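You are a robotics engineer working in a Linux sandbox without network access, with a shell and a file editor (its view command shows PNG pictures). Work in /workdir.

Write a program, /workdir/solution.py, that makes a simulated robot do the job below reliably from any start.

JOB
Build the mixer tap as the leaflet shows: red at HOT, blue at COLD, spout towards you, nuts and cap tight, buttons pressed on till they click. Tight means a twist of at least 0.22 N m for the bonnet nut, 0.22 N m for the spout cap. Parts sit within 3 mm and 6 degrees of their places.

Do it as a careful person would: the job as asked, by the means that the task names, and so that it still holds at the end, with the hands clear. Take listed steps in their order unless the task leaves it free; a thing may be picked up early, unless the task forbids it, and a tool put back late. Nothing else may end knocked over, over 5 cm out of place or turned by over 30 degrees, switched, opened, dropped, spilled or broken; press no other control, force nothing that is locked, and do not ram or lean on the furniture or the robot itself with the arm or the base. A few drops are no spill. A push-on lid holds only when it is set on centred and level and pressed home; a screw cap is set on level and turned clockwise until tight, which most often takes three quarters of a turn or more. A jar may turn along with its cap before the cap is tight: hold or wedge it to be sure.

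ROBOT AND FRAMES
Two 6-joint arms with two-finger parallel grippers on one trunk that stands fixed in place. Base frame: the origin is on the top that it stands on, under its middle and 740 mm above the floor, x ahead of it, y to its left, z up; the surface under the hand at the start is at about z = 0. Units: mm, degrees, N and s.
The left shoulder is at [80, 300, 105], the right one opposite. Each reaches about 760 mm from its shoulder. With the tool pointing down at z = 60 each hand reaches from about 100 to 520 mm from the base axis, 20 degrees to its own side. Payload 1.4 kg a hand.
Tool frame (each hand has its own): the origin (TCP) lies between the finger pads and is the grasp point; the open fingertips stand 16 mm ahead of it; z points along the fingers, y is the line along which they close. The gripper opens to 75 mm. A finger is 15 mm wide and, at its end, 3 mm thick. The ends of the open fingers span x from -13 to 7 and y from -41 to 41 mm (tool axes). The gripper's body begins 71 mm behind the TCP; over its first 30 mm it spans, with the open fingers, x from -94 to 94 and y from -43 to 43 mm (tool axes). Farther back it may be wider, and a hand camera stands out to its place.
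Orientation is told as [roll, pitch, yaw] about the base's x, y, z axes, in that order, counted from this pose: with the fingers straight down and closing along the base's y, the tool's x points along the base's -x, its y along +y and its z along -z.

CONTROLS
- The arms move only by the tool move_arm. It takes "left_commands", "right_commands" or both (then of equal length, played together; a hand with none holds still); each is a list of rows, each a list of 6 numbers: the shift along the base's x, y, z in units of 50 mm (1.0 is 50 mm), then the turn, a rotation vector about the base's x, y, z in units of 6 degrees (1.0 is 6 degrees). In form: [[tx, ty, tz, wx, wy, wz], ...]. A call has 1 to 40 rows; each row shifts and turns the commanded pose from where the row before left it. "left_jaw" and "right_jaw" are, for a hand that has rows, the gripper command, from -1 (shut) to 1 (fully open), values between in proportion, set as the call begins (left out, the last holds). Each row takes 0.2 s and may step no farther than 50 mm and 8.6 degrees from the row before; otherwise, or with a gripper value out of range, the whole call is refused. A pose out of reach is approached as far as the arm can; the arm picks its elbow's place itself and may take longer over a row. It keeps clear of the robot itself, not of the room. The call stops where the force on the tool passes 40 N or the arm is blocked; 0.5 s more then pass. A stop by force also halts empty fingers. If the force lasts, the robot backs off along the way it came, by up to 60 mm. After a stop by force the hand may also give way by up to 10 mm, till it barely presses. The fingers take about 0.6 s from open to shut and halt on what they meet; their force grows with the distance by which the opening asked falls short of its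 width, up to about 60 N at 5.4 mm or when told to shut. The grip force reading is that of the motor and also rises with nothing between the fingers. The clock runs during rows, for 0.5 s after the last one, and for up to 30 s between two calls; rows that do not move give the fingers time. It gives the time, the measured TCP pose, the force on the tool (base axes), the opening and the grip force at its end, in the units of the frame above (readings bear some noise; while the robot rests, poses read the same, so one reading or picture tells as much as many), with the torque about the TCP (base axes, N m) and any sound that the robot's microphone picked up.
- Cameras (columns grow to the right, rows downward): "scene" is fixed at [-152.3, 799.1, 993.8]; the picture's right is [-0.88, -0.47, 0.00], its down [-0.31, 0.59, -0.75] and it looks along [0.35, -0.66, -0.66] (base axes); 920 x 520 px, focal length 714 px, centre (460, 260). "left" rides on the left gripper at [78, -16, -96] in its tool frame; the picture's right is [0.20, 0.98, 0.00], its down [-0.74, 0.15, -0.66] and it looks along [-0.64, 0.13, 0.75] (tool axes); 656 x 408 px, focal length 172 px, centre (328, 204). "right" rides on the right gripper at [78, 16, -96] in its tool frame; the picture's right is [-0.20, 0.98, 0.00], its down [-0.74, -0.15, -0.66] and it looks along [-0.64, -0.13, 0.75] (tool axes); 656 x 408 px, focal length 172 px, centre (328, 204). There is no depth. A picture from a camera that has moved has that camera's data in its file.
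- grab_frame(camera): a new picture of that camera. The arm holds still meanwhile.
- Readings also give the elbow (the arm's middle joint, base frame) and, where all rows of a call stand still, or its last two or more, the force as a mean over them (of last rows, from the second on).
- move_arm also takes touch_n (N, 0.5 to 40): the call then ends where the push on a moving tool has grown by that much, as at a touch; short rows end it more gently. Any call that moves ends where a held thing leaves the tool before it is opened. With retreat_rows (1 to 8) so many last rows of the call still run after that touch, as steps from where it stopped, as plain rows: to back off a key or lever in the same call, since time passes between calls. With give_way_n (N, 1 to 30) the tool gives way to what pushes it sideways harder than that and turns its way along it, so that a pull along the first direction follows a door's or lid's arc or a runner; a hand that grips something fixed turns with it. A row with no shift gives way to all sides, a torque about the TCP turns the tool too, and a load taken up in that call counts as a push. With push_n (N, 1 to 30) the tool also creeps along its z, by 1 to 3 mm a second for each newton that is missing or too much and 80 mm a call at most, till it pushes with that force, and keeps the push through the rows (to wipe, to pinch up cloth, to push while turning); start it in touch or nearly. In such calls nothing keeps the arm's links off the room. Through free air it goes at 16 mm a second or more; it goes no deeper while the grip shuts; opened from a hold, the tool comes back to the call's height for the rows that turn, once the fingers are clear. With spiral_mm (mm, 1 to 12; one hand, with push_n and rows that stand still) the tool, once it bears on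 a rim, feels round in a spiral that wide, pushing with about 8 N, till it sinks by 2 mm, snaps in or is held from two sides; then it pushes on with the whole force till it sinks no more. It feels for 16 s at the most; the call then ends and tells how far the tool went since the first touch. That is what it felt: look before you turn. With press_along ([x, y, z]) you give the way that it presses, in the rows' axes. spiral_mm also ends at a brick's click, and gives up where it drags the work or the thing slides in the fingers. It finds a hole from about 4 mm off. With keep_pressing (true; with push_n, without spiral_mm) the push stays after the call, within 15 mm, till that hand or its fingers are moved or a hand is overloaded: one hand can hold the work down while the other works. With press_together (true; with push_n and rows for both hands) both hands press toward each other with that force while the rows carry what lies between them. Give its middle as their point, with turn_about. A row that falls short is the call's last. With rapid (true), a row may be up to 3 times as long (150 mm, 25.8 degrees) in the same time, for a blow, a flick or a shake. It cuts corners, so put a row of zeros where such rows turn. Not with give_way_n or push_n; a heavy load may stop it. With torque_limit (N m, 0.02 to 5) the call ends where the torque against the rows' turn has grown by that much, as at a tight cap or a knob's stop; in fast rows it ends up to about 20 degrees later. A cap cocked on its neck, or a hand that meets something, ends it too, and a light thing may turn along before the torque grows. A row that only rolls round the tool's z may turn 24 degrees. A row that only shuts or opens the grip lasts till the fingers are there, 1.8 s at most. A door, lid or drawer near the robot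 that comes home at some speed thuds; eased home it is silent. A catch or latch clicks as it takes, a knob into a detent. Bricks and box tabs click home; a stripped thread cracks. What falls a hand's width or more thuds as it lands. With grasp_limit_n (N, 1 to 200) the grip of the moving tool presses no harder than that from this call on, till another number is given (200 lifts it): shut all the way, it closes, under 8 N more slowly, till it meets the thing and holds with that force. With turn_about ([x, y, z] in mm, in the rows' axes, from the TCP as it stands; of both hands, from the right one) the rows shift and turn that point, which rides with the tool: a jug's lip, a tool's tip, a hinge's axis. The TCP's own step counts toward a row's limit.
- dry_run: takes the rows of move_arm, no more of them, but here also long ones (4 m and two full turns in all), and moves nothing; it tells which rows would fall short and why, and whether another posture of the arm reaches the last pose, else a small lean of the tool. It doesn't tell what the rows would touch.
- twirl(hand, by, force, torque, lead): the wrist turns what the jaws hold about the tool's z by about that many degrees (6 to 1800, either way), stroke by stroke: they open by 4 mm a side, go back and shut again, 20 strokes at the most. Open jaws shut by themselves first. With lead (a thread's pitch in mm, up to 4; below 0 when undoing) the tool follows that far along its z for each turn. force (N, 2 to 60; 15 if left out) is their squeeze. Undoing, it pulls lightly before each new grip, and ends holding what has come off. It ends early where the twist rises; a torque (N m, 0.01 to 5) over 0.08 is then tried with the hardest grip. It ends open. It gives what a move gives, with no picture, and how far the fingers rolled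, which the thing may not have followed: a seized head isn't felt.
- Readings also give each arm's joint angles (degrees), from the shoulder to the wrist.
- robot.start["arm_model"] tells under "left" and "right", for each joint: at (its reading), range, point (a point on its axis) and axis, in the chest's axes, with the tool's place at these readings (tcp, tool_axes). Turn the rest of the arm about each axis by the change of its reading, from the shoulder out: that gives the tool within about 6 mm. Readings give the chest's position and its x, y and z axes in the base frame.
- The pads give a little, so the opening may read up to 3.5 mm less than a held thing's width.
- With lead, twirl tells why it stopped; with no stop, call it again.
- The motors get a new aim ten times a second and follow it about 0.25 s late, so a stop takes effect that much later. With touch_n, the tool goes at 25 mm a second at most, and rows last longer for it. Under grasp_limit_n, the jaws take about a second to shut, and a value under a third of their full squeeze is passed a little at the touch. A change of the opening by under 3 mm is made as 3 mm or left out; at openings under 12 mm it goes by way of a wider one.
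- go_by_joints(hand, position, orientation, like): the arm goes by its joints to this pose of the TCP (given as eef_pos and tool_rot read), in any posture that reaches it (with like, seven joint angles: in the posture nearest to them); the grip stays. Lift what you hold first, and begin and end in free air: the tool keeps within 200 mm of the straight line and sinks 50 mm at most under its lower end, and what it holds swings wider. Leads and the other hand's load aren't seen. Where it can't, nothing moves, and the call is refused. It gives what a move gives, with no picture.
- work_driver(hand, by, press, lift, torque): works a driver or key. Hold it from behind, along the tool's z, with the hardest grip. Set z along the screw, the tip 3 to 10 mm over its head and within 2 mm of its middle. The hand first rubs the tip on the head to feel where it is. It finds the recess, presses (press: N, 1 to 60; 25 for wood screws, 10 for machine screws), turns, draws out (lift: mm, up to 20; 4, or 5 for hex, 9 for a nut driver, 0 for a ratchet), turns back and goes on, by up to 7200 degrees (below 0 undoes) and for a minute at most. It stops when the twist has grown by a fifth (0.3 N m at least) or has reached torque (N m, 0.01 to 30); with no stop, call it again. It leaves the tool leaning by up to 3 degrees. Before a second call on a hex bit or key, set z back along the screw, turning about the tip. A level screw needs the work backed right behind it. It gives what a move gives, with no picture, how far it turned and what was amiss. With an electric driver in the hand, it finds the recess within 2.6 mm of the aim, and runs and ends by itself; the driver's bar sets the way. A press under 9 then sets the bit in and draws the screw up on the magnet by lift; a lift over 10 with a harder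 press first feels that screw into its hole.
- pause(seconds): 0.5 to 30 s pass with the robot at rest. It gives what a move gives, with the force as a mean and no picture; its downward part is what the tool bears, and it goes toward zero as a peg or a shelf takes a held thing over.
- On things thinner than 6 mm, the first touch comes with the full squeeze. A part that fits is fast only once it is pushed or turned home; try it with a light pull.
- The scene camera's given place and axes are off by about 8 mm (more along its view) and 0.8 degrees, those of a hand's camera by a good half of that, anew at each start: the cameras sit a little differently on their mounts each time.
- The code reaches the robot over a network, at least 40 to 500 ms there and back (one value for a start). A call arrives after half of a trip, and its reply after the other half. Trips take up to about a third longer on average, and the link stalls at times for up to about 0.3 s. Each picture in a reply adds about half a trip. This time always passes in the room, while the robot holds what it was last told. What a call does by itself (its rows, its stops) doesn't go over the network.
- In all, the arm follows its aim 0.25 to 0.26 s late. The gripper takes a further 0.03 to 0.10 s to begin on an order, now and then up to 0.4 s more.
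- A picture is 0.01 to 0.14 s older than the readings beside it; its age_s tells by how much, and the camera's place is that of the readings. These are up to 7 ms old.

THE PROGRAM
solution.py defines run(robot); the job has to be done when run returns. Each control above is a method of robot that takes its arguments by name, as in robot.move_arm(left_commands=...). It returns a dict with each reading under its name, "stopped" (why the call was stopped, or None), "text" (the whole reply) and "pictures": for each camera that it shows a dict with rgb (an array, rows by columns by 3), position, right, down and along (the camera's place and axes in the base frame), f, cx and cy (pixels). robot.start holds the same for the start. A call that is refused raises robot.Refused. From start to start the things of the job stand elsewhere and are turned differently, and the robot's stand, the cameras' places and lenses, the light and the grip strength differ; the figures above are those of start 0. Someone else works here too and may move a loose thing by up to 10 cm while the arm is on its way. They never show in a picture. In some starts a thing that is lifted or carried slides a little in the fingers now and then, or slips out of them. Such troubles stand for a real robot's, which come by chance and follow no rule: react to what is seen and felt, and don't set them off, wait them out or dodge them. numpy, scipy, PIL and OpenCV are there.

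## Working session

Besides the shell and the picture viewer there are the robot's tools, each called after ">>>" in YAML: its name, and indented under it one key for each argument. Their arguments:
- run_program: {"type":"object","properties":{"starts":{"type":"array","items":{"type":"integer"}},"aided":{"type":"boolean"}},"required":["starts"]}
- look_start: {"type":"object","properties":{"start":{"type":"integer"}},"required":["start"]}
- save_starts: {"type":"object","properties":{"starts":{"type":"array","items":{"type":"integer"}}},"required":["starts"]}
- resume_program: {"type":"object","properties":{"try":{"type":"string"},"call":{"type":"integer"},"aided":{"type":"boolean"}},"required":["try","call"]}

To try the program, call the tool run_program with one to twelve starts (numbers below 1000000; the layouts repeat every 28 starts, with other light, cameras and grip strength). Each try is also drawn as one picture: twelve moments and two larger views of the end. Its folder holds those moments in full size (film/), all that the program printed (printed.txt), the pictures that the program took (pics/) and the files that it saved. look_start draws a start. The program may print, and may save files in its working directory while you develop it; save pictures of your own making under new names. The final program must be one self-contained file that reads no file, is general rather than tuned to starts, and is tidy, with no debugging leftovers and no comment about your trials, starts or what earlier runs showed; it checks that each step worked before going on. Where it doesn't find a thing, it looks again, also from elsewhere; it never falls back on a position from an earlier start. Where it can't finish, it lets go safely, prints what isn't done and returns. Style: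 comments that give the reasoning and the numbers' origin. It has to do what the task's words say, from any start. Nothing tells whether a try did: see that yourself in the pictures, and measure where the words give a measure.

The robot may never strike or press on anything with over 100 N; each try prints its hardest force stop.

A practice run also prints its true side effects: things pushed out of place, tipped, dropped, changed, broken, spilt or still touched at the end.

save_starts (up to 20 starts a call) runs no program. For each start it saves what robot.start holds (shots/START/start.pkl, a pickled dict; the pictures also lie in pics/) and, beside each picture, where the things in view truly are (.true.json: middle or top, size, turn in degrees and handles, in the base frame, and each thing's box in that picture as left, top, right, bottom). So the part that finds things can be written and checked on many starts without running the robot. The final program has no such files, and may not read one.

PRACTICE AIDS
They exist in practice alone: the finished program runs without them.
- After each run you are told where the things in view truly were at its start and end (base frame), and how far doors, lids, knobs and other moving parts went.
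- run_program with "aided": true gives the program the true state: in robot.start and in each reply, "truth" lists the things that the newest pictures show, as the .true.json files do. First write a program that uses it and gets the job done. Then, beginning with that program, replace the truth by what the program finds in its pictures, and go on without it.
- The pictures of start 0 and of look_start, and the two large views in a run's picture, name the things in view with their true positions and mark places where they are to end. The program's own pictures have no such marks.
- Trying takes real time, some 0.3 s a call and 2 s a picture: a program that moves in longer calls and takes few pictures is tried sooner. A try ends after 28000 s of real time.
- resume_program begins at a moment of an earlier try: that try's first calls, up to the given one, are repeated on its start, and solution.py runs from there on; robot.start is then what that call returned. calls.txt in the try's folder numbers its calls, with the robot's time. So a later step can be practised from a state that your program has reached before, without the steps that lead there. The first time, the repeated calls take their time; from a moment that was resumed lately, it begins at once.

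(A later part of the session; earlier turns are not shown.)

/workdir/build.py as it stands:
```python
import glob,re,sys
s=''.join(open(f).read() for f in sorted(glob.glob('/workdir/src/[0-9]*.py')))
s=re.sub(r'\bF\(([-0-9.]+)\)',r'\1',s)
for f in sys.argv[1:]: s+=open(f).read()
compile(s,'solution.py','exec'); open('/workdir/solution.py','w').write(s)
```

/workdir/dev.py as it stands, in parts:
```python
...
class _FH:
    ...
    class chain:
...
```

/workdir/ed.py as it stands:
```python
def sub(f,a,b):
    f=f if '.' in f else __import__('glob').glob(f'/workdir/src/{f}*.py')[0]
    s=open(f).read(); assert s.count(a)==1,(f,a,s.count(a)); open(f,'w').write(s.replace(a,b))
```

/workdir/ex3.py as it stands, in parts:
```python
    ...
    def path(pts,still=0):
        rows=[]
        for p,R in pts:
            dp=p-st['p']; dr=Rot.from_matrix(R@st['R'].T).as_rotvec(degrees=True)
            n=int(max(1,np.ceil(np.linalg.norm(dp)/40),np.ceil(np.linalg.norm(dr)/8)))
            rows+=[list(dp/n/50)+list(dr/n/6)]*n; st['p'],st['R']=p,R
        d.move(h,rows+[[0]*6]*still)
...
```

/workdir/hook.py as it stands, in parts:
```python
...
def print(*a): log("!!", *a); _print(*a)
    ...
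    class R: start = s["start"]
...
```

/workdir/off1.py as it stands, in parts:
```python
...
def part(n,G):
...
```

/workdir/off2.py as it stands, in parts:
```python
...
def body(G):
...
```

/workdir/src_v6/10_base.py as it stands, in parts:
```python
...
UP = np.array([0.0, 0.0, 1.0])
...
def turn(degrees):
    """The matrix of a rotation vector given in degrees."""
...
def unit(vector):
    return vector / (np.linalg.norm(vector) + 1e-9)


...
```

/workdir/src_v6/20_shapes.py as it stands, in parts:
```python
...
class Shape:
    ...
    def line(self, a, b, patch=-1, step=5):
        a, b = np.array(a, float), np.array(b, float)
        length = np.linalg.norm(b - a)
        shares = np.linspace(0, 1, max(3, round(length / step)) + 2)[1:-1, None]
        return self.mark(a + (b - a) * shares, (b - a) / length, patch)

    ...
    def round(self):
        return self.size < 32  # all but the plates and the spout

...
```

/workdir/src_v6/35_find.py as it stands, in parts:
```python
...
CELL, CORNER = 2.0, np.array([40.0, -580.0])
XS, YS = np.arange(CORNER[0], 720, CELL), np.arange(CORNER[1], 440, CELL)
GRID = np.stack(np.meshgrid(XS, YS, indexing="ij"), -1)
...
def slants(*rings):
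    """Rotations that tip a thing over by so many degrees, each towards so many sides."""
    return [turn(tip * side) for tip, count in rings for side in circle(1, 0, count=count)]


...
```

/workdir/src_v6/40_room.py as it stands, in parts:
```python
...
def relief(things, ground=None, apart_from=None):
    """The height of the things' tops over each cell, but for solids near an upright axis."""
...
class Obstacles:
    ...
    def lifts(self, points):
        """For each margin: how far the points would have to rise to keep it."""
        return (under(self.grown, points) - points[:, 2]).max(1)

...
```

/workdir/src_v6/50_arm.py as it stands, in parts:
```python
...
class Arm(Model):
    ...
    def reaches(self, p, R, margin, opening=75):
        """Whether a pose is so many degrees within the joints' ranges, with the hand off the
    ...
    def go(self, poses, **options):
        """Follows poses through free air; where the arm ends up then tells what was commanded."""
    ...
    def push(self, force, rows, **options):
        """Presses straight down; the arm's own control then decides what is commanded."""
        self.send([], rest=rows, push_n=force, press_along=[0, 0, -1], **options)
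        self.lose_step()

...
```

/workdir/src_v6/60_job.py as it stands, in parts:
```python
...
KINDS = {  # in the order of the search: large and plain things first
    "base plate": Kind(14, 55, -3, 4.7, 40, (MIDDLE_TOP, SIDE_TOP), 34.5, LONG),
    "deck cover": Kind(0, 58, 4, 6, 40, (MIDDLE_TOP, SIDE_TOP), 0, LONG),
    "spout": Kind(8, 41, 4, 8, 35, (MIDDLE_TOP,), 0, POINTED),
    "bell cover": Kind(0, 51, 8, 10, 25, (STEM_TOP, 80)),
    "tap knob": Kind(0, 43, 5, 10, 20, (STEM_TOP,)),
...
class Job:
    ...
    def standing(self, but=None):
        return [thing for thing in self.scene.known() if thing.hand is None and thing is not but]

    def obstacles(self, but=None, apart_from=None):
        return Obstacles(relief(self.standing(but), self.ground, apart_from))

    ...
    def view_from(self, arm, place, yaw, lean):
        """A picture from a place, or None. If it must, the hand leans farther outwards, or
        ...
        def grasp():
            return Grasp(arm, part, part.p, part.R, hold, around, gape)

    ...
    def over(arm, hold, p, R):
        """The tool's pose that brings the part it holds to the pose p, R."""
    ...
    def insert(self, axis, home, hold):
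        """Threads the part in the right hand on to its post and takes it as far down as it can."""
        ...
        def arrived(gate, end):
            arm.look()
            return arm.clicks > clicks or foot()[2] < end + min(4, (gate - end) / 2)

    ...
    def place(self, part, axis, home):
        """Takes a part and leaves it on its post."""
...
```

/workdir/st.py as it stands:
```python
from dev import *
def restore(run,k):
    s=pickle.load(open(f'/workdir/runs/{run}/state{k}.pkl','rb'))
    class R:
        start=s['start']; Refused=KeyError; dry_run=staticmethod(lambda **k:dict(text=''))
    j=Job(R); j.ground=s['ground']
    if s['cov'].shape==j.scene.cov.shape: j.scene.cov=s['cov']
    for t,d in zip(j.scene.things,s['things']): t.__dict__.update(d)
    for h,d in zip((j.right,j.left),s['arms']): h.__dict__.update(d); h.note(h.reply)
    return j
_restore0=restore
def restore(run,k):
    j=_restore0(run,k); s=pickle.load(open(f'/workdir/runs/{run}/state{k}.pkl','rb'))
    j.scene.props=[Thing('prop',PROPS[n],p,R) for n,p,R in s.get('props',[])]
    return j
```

View /workdir/v/g.png

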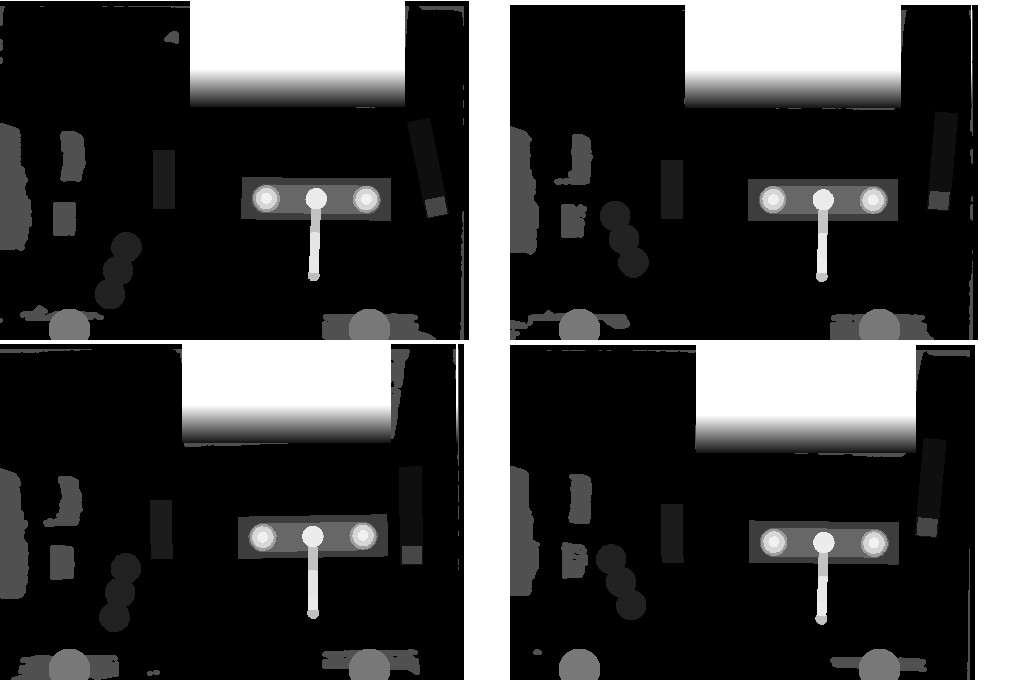

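```bash
cd /workdir && cat > /tmp/e1.py <<'E'
import sys; sys.path.insert(0,'/workdir')
from ed import sub
# 1 no pictures / far-off last place
sub('60','''            views.extend(filter(None, (self.view_from(*stop) for stop in stops)))
''','''            views.extend(filter(None, (self.view_from(*stop) for stop in stops)))
            if not views:
                return 0, None, None
''')
sub('35','''        low = np.r_[np.maximum(near[:2] - within, (60, -480)), 0]
        high = np.r_[np.minimum(near[:2] + within, (650, 400)), 135]
''','''        low = np.r_[np.clip(near[:2] - within, (60, -480), (600, 350)), 0]
        high = np.r_[np.clip(near[:2] + within, (110, -430), (650, 400)), 135]
''')
sub('60','''                except Trouble as trouble:
                    print(f"Leaving out a viewpoint: {trouble}.")
        return None
''','''                except Trouble as trouble:
                    failed.append(trouble)
                if len(failed) == 3:
                    break
        print(f"No picture from {place.round()}.", *failed[:1])
        return None
''')
sub('60','''        inwards, obstacles = unit(((300, -150 * arm.side, 0) - place) * (1, 1, 0)), self.obstacles()
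''','''        inwards, obstacles, failed = unit(((300, -150 * arm.side, 0) - place) * (1, 1, 0)), self.obstacles(), []
''')
# 2 relay spots off the robot's rail
sub('60','''        free = (relief(self.standing(part), self.ground) == 0).astype(np.uint8)
        room = np.minimum(cv2.distanceTransform(free, cv2.DIST_L2, 5) * CELL, 35)
''','''        free = (relief(self.standing(part), self.ground) == 0) & (GRID[..., 0] > ROBOT_FRONT)
        room = np.minimum(cv2.distanceTransform(np.uint8(free), cv2.DIST_L2, 5) * CELL, 35)
''')
sub('35','''GRID = np.stack(np.meshgrid(XS, YS, indexing="ij"), -1)
''','''GRID = np.stack(np.meshgrid(XS, YS, indexing="ij"), -1)
ROBOT_FRONT = 100  # x up to which the robot's own plates and pole stand, mostly unseen
''')
sub('50','''        """Whether the arm's own control would let it pass these poses. Asked only near its base,
        where reaches() is not exact."""
        if min(np.linalg.norm((p - self.chain.points[0])[:2]) for p, _ in poses) > 190:
''','''        """Whether the arm's own control would let it pass these poses. Asked only near its base
        and the trunk, where reaches() is not exact."""
        if all(np.linalg.norm((p - self.chain.points[0])[:2]) > 190 and p[0] > ROBOT_FRONT + 40 for p, _ in poses):
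''')
# 3 hover
sub('60','''        self.hover = (top + 8 - (self.p + 16 * self.R[:, 2])[2]) / self.up[2]
''','''        # At full speed the hand comes no nearer than 8 mm to the part and 5 mm to anything else.
        clear = obstacles.lifts(cloud @ self.R.T + self.p)[2]
        self.hover = max(top + 8 - (self.p + 16 * self.R[:, 2])[2], clear * (clear < WALL)) / self.up[2]
''')
sub('50','''if lift < 200]  # more is a wall''','''if lift < WALL]''')
sub('40','''def outline(points):''','''WALL = 200  # what asks for a higher lift than this is a wall


def outline(points):''')
sub('60','''        arm.go(arm.line(*grasp().pose(2.5), 10))''','''        arm.go(arm.line(*grasp().pose(2.5), 10 if grasp().room >= 5 else 6))''')
# 4 spout as it lies
sub('60','''            return [(turn(way * UP) @ turn([0, -11, 0]), 110, 0) for way in (0, 40, -40, 80, -80)]
''','''            standing = [turn(way * UP) @ turn([0, -11, 0]) for way in (0, 40, -40, 80, -80)]
            return [(R, 110, 0) for R in standing + [turn(way * UP) @ part.R for way in (40, -60, 0)]]
''')
# 5
sub('60','''2 * grasp.lift + 5 * failures''','''2 * grasp.lift + 5 * failures ** 2''')
# 7
sub('35','''slants((0, 1), (12, 8), (25, 12)) for''','''slants((0, 1), (12, 8), (25, 12), (40, 12)) for''')
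# 6 aim
sub('60','''        kind, clicks = KINDS[part.name], arm.clicks

        def pose(z):
            return self.over(arm, hold, axis + z * UP, self.body.R)

        def foot():
            return part.pose()[0] - axis
''','''        kind, clicks, aim = KINDS[part.name], arm.clicks, axis.copy()

        def pose(z):
            return self.over(arm, hold, aim + z * UP, self.body.R)

        def foot():
            return part.pose()[0] - aim
''')
sub('60','''                if arrived(gate, end):
                    break
                if part.name != "valve seat" or foot()[2] > gate - 1:
                    arm.push(10, 3, spiral_mm=3)
                    if arrived(gate, end):
                        break
                arm.go(arm.line(*pose(gate + 4), 6))
''','''                if arrived(gate, end):
                    break
                drift = foot()[:2]
                if part.name != "valve seat" or foot()[2] > gate - 1:
                    arm.push(10, 3, spiral_mm=3)
                    if arrived(gate, end):
                        break
                aim[:2] = axis[:2] - np.clip(0.7 * drift, -2, 2)  # the soft arm will drift that way again
                arm.go(arm.line(*pose(gate + 4), 6))
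''')
E
python3 /tmp/e1.py && python3 build.py hook.py && cat feas.py | head -50 && export OMP_NUM_THREADS=1 && (python3 feas.py odd > /tmp/f1.txt 2>&1 & python3 feas.py even > /tmp/f2.txt 2>&1; wait; cat /tmp/f1.txt /tmp/f2.txt | cut -c1-200)
```

```text
# planning-only run of the whole job with an ideal arm: feas.py RUN [seed] ; seed>0 shakes the calibration and moves parts
from st import *
import sys,io,contextlib
np.set_printoptions(suppress=True,precision=0,linewidth=220)
NOTE=[]; J=[None]
def follow(self,poses,rest=2,opening=None,**o):
    j=J[0]
    if opening is not None: self.opening=opening
    for p,R in poses:
        q=self.joints_for(p,R,-2)
        if q is None: raise Trouble(f'cannot reach {p.round()}')
    if 'touch_n' not in o and len(poses)>6:
        ob=relief([t for t in j.standing() if t.loose or self.load is None or True],j.ground)
        for p,R in poses[3:-3]:
            pts=hand_cloud(self.side,round(self.opening))@R.T+p
            if (under(ob,pts)-pts[:,2]).max()>2: NOTE.append(f'HIT{p.round()}'); break
    self.q=q; self.p,self.R=poses[-1]
def send(self,poses,rest=2,opening=None,**o):
    assert not poses
    if 'push_n' in o: self.clicks+=1
    if opening is not None: self.opening=opening if opening or o.get('grasp_limit_n',0)<20 else J[0].wanted-1.5
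Arm.follow=Arm.go=follow; Arm.send=send; Arm.look=lambda s:None; Arm.allowed=lambda *a:True
Job.confirm=lambda *a:None; Job.stroke=lambda *a,**k:True
_take,_relay,_set=Job.take,Job.relay,Job.set_down
def take(self,arm,part,hold):
    self.wanted=hold.handle.width; NOTE.append(f'{arm.name[0]}{hold.lean}'+('T' if hold.handle.tips[:2].any() else '')+('' if part is CUR[0] else '('+part.name+')')); return _take(self,arm,part,hold)
CUR=[None]
def lose(self): self.kept=self.pose(); self.last_place=self.kept[0]; self.p=None; self.loose=True
def seek(self,part): part.p,part.R=part.kept; NOTE.append(f'S{slant(part.R):.0f}')
Thing.lose,Job.seek=lose,seek
def set_down(self,arm,p,R,*a,**k):
    part=arm.load; g=gap(part.shape,p,R,relief(self.standing(),self.ground))
    if g<-1: NOTE.append(f'OVERLAP{g:.0f}')
    return _set(self,arm,p,R,*a,**k)
Job.take,Job.set_down=take,set_down
def prepare(run,k,seed):
    j=J[0]=restore(run,k); rng=np.random.default_rng(seed)
    if not np.isfinite(j.right.wall): j.right.wall=YS[np.argmax(j.ground[np.searchsorted(XS,300)]<800)]
    for t in j.parts: t.tried=[]
    if not j.scene.props: j.scene.props=[Thing("prop",PROPS[p.name],p.p,p.R) for p in j.standing() if p.name in PROPS]
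    if seed:
        for h in (j.left,j.right): h.errors=rng.normal(size=len(h.SPREAD))*h.SPREAD*0.9; h.locate()
    return j,rng
def shove(j,part,rng):
    h=cv2.dilate(relief(j.standing(part),j.ground),disc(6))
    for _ in range(300):
        p=(part.p+np.r_[rng.uniform(-100,100,2),0])*(1,1,0)
        if 30<np.linalg.norm(p-part.p)<100 and gap(part.shape,p,part.R,h)>-.5 and p[0]>120 and min(np.hypot(p[0]-60,abs(p[1])-300),999)>100: part.p=p; return
def job(run,seed=0,shoves=0.0):
    j,rng=prepare(run,0,seed); out=[]; t=time.time()
1 022_start141 r20 r0 r0 r0 l0,r0 l0,r0 r0 r0 r0 r0 l0,r0 l20,r0 r0 r0 l0,r0 r0 r15 r0 r0 42s
3 024_start143 r20 r0 r0 r0 l0,r0 l0,r0 r0 r0 r0 r0 l0,r0 l25,r0 r0 r0 l0,r0 r0 r0 r0 r0 42s
5 022_start145 r10 r0 r0 r0 l0,r0 l0,r0 r0 r0 r5 r0 l0,r5 l0,r0 r0 r0 l0,r0 r0 r5 r0 r0 41s
7 019_start119 r20 r0 r0 r0 l0,r0 l0,r0 r0 r0 r0 r0 l0,r0 l0,r0 r0 r0 l0,r0 r0 r0 r5 r0 39s
9 019_start121 r15 r0 r0 r0 l0,r0 l0,r0 r5 r0 r5 r0 l0,r5 l0,r0 r5 r0 l0,r0 r0 r15 r0 r-20 41s
11 019_start123 r25 r0 r0 r0 l0,r5 l0,r0 r5 r0 r10 r0 l0,r5 l25,r0 r5 r0 l0,r5 r0 r0 r0 r0 40s
13 019_start125 missing ['tap knob']
15 022_start155 r20 r0 r0 r0 l0,r0 l0,r0 r0 r0 r0 r5 l30,r0 l0,r0 r0 r0 l0,r0 r0 r15 r-5 r0 40s
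17 022_start157 r20 r0 r0 r0 l0,r0 l0,r0 r0 r0 r0 r0 l0,r0 l15,r0 r0 r0 l0,r0 r0 r0 r0 r0 39s
19 024_start159 r20 r0 r0 r0 l0,r0 l0,r0 r0 r0 r5 r0 l0,r5 l15,r0 r0 r0 l0,r0 r0 r20 r0 r5 39s
21 024_start161 r20 r0 r0 r0 l0,r0 l0,r0 r0 r0 r5 r0 l0,r0 l15,r0 r0 r0 l0,r0 r0 r0 r0 r-5 40s
23 024_start163 r25 r0 r0 r0 l0,r0 l0,r0 r5 r0 r5 r0 l0,r5 l0,r0 r5 r0 l0,r5 r0 r0 r0 r0 40s
25 024_start165 r20 r0 r0 r0 l0,r0 l0,r0 r0 r0 r0 r0 l0,r0 l25,r0 r0 r0 l0,r0 r0 r0 r0 r0 39s
27 024_start167 r20 r0 r0 r0 l0,r0 l0,r0 r0 r0 r0 r0 l0,r0 l10,r0 r0 r0 l0,r0 r0 r10 r0 r0 43s
0 022_start140 r30 r0 r0 r0 l0,r0 l0,r0 r5 r0 r5 r0 l0,r5 l5,r0 r5 r0 l0,r0 r0 r25 r0 r-5 45s
2 022_start142 r15 r0 r0 r0 l0,r0 l0,r0 r0 r0 r0 r5 l0,r0 l0,r0 r0 r0 l0,r0 r0 r0 r0 r0 41s
4 022_start144 r20 r0 r0 r0 l0,r0 l0,r0 r0 r0 r0 r0 l0,r0 l25,r0 r0 r0 l0,r0 r0 r0 r0 r0 38s
6 024_start146 r20 r0 r0 r0 l0,r0 l0,r0 r0 r0 r0 r0 l45,r0 l0,r0 r0 r0 l0,r0 r0 r0 r0 r-5 33s
8 022_start148 r20 r0 r0 r0 l0,r0 l0,r0 r0 r0 r0 r0 l0,r0 l0,r0 r0 r0 l0,r0 r0 r10 r0 r0 39s
10 022_start150 r25 r0 r0 r0 l0,r0 l0,r0 r0 r0 r0 r0 l0,r0 l20,r0 r0 r0 l0,r0 r0 r0 r0 r0 39s
12 019_start124 r20 r0 r0 r0 l0,r0 l0,r0 r0 r0 r0 r0 l0,r0 l20,r0 r0 r0 l0,r0 r0 r15 r0 r0 39s
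14 019_start126 r20 r0 r0 r0 l0,r0 l0,r0 r0 r0 r5 r0 l25,r0 l0,r0 r0 r0 l0,r0 r0 r0 r0 r0 37s
16 022_start156 r10 r0 r0 r0 l0,r0 l0,r0 r0 r0 r0 r0 l0,r0 l20,r0 r0 r0 l0,r0 r0 r0 r0 r0 36s
18 024_start158 r25 r0 r0 r0 l0,r0 l0,r0 r0 r0 r0 r0 l0,r0 l5,r0 r0 r0 l0,r0 r0 r0 r0 r0 41s
20 024_start160 r20 r0 r0 r0 l0,r0 l0,r0 r0 r0 r5 r0 l10,r0 l0,r0 r0 r0 l0,r0 r0 r5 r0 r0 38s
22 024_start162 r15 r0 r0 r0 l0,r0 l0,r0 r0 r0 r5 r0 l0,r0 l20,r0 r0 r0 l0,r0 r0 r5 r0 r0 39s
24 024_start164 r20 r0 r0 r0 l0,r0 l0,r0 r0 r0 r0 r0 l0,r0 l15,r0 r0 r0 l0,r0 r0 r20 r0 r0 43s
26 022_start166 r25 r0 r0 r0 l0,r0 l0,r0 r5 r0 r5 r0 l0,r5 l45,r0 r5 r0 l0,r0 r0 r0 r0 r0 33s
```

```bash
cd /workdir && python3 - <<'E'
from ed import sub
sub('60','''            beyond = 4 * (end == depth and borne)
''','''            beyond, aim = 4 * (end == depth and borne), axis.copy()
''')
sub('60','''        kind, clicks, aim = KINDS[part.name], arm.clicks, axis.copy()
''','''        kind, clicks, aim = KINDS[part.name], arm.clicks, axis
''')
E
cat src/20_shapes.py; python3 build.py; awk 'length>120' solution.py | wc -l; python3 -m pyflakes solution.py 2>&1 | head; wc solution.py
```

```text
# ---------------------------------------------------------------------------- shapes

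class Solid:
    """A convex lump that hides what lies behind it and stands in the hand's way."""

    def __init__(self, corners):
        self.corners = np.array(corners, float)
        self.hull = ConvexHull(self.corners)
        self.planes = np.unique(self.hull.equations.round(4), axis=0)
        self.middle = self.corners.mean(0)
        self.radius = np.linalg.norm(self.corners - self.middle, axis=1).max()

    def surface(self, step=7):
        """Points all over the lump, about so many mm apart."""
        points = []
        for triangle in self.corners[self.hull.simplices]:
            n = int(np.ptp(triangle, axis=0).max() / step * 1.5) + 1
            shares = [(i, j, n - i - j) for i in range(n + 1) for j in range(n + 1 - i)]
            points.append(np.array(shares) @ triangle / n)
        points = np.vstack(points)
        kept = np.unique(np.floor(points / step), axis=0, return_index=True)[1]
        return np.vstack([self.corners, points[kept]])

    def hides(self, points, eye, grow):
        """Which lines of sight pass through the lump when it is grown by so many mm each."""
        rays, aim = eye - points, self.middle - eye
        miss = aim @ aim - (rays @ aim) ** 2 / (rays * rays).sum(1)
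        near = np.flatnonzero(miss < (self.radius + 3) ** 2)
        hidden = np.zeros(len(points), bool)
        if len(near):
            normals = self.planes[:, :3].T
            slope = rays[near] @ normals + 1e-9
            cut = (grow[near, None] - self.planes[:, 3] - points[near] @ normals) / slope
            enter = np.where(slope < 0, cut, 0).max(1)
            hidden[near] = np.maximum(enter, 0) < np.where(slope > 0, cut, 1).min(1)
        return hidden


def circle(radius, z, x=0.0, y=0.0, count=16, arc=(0, 360)):
    angles = (arc[0] + (arc[1] - arc[0]) * (np.arange(count) + 0.5) / count) * RAD
    return np.c_[x + radius * np.cos(angles), y + radius * np.sin(angles), np.full(count, z)]


class Shape:
    """A thing's edges, solids and colours in its own frame, z up from its foot.

    Edges of one patch number lie close together, so that a small error of the camera's
    pose shifts them in the picture as one; patch -1 serves only for the last, fine fit."""

    def __init__(self):
        self.marks = np.zeros((0, 7))  # point, tangent and patch of each edge sample
        self.rods, self.solids, self.skin = [], [], []

    def mark(self, points, tangents, patch):
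        rows = np.c_[points, np.broadcast_to(tangents, points.shape), np.full(len(points), patch)]
        self.marks = np.vstack([self.marks, rows])
        return self

    def line(self, a, b, patch=-1, step=5):
        a, b = np.array(a, float), np.array(b, float)
        length = np.linalg.norm(b - a)
        shares = np.linspace(0, 1, max(3, round(length / step)) + 2)[1:-1, None]
        return self.mark(a + (b - a) * shares, (b - a) / length, patch)

    def rim(self, radius, z, x=0.0, y=0.0, patch=0, arc=(0, 360)):
        count = max(4, round((6 + 1.5 * round(radius)) * (arc[1] - arc[0]) / 360))
        points = circle(radius, z, x, y, count, arc)
        return self.mark(points, np.cross(UP, points - (x, y, z)) / radius, patch)

    def rod(self, a, b, radius, end_radius=None, patch=0, outline=True):
        """A cylinder or cone; where its outline lies depends on the eye."""
        a, b = np.array(a, float), np.array(b, float)
        end_radius = end_radius or radius
        if outline:
            self.rods.append((a, b, radius, end_radius, patch))
        ring = circle(1, 0) @ aligning(UP, b - a).T
        return self.solid(np.vstack([a + radius * ring, b + end_radius * ring]))

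    def drum(self, radius, foot, top, top_radius=None, x=0.0, y=0.0, patch=0, outline=True):
        return self.rod((x, y, foot), (x, y, top), radius, top_radius, patch, outline)

    def solid(self, corners):
        self.solids.append(Solid(corners))
        return self

    def box(self, xs, ys, zs):
        return self.solid([(x, y, z) for x in xs for y in ys for z in zs])

    def paint(self, colour, points, weight=1.0):
        """These points have that colour; with a weight below zero, they have not."""
        self.skin += [(colour, np.array(point, float), weight / len(points)) for point in points]
        return self

    @cached_property
    def flesh(self):
        """Its colours however it lies; a round thing has those of its top all the way down."""
        levels = (1, 0.65, 0.3) if self.round else (1,)
        return [(colour, point * (1, 1, level), weight / len(levels))
                for colour, point, weight in self.skin for level in levels]

    @cached_property
    def middle(self):
        return self.marks[:, :3].mean(0)

    @cached_property
    def size(self):
        return np.linalg.norm(self.marks[:, :3] - self.middle, axis=1).mean()

    @cached_property
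    def round(self):
        return self.size < 32  # all but the plates and the spout

    @cached_property
    def cloud(self):
        return np.vstack([solid.surface(7 if solid.radius < 80 else 12) for solid in self.solids])

    @cached_property
    def top(self):
        return self.cloud[:, 2].max()

    def lowest(self, R):
        return (self.cloud @ R[2]).min()

    def summit(self, p, R):
        """The height that it reaches round its own axis when it has the pose p, R."""
        return p[2] + (self.cloud[np.linalg.norm(self.cloud[:, :2], axis=1) < 35] @ R[2]).max()

    def edges(self, eye):
        """The edge samples as seen from a point of the thing's frame, hidden ones too."""
        found = [self.marks]
        for a, b, radius, end_radius, patch in self.rods:
            length = np.linalg.norm(b - a)
            axis = (b - a) / length
            level = (eye - a) @ axis
            out = eye - a - level * axis
            gap = np.linalg.norm(out) + 1e-6
            cos = np.clip((radius + (end_radius - radius) * level / length) / gap, -1, 1)
            shares = np.linspace(0, 1, max(2, round(length / 4)) + 2)[1:-1, None]
            for sin in np.sqrt(1 - cos * cos) * np.array([-1, 1]):
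                side = (cos * out + sin * np.cross(axis, out)) / gap
                along = b - a + (end_radius - radius) * side
                steady = np.r_[along / np.linalg.norm(along), patch]
                found.append(np.c_[a + radius * side + shares * along,
                                   np.tile(steady, (len(shares), 1))])
        return np.vstack(found)


@lru_cache(None)
def hand_shape(side, opening):
    """The gripper in its tool frame, measured in its own camera's pictures.

    Each finger is a wedge on a bar, with a straight side towards the camera. The two differ a
    little, and the left gripper is the mirror image of the right one."""
    shape = Shape()
    for sign, (back_low, back_high), shoulder in ((-1, (-11.6, -46.9), (5.1, 24.0, -67.0)),
                                                  (1, (-15.1, -39.4), (7.0, 25.1, -59.0))):
        def at(x, out, z):
            return x, side * sign * (opening / 2 + out), z
        ridge = [at(7.5, 1.4, 15), at(7.2, 6.7, -13.2), at(6.1, 23.0, -49.1), at(*shoulder)]
        for a, b in zip(ridge, ridge[1:]):
            shape.line(a, b, patch=0 if sign < 0 else 1, step=3)
        shape.line(at(5.7, 0.3, 15.5), at(5.7, 2.3, 15.5), patch=0 if sign < 0 else 1)
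        shape.line(at(back_low, 0, 8), at(back_high, 0, -40), patch=0 if sign < 0 else 1)
        back = [at(back_low, 0, 8), at(back_high, 0, -40), at(back_high, 8, -40)]
        tip = [at(x, out, 15.5) for x in (-7, 6.5) for out in (0, 2)]
        shape.solid(tip + back[:1] + ridge[:2] + [at(7, 0, -13), at(-27, 0, -13), at(-27, 4, -13)])
        shape.solid(ridge[1:] + back[1:] + [at(7, 0, -13), at(-27, 0, -13), at(-27, 4, -13),
                                            at(7, 0, -68), at(-70, 0, -68), at(-70, 20, -68)])
        shape.solid([at(x, out, z) for x in (-96, -50) for out in (0, 25) for z in (-54, -70)])
    return shape.box((-94, 8), (-46, 46), (-200, -69))
1
python3.13: No module named pyflakes
  2266  14855 116204 solution.py
```

```bash
cd /workdir && export OMP_NUM_THREADS=1 && echo '{"all":0.13,"spout":0.6,"base plate":0.35,"deck cover":0.35}' > drop.json && python3 build.py hook.py && timeout 500 python3 smoke.py 019_start119 2>&1 | tail -4 | cut -c1-300
```

```text
END real 32s [('base plate', array([ 0. ,  0. , 30.6])), ('valve seat', array([-152.1,   75.4,   -0.1])), ('valve seat', array([-93.1, 107.9,   0. ])), ('hot cartridge', 
Trouble: the deck cover was dropped on purpose.
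Giving up: the deck cover is nowhere to be seen.
Not done: deck cover, valve seat, valve seat, hot cartridge, cold cartridge, bonnet nut, bonnet nut, bell cover, bell cover, tap knob, tap knob, hot button, cold button, diverter, bearing ring, spout, bearing ring, spout cap.
```

```bash
cd /workdir && export OMP_NUM_THREADS=1 && mv drop.json drop.off && timeout 550 python3 smoke.py 019_start119 2>&1 | tail -2 | cut -c1-200; mv drop.off drop.json
```

```text
END real 70s [('base plate', array([ 0. ,  0. , 30.6])), ('deck cover', array([ 0. ,  0. , 35.2])), ('valve seat', array([  0., 100.,  38.])), ('valve seat', array([  -0.
The tap is built.
```

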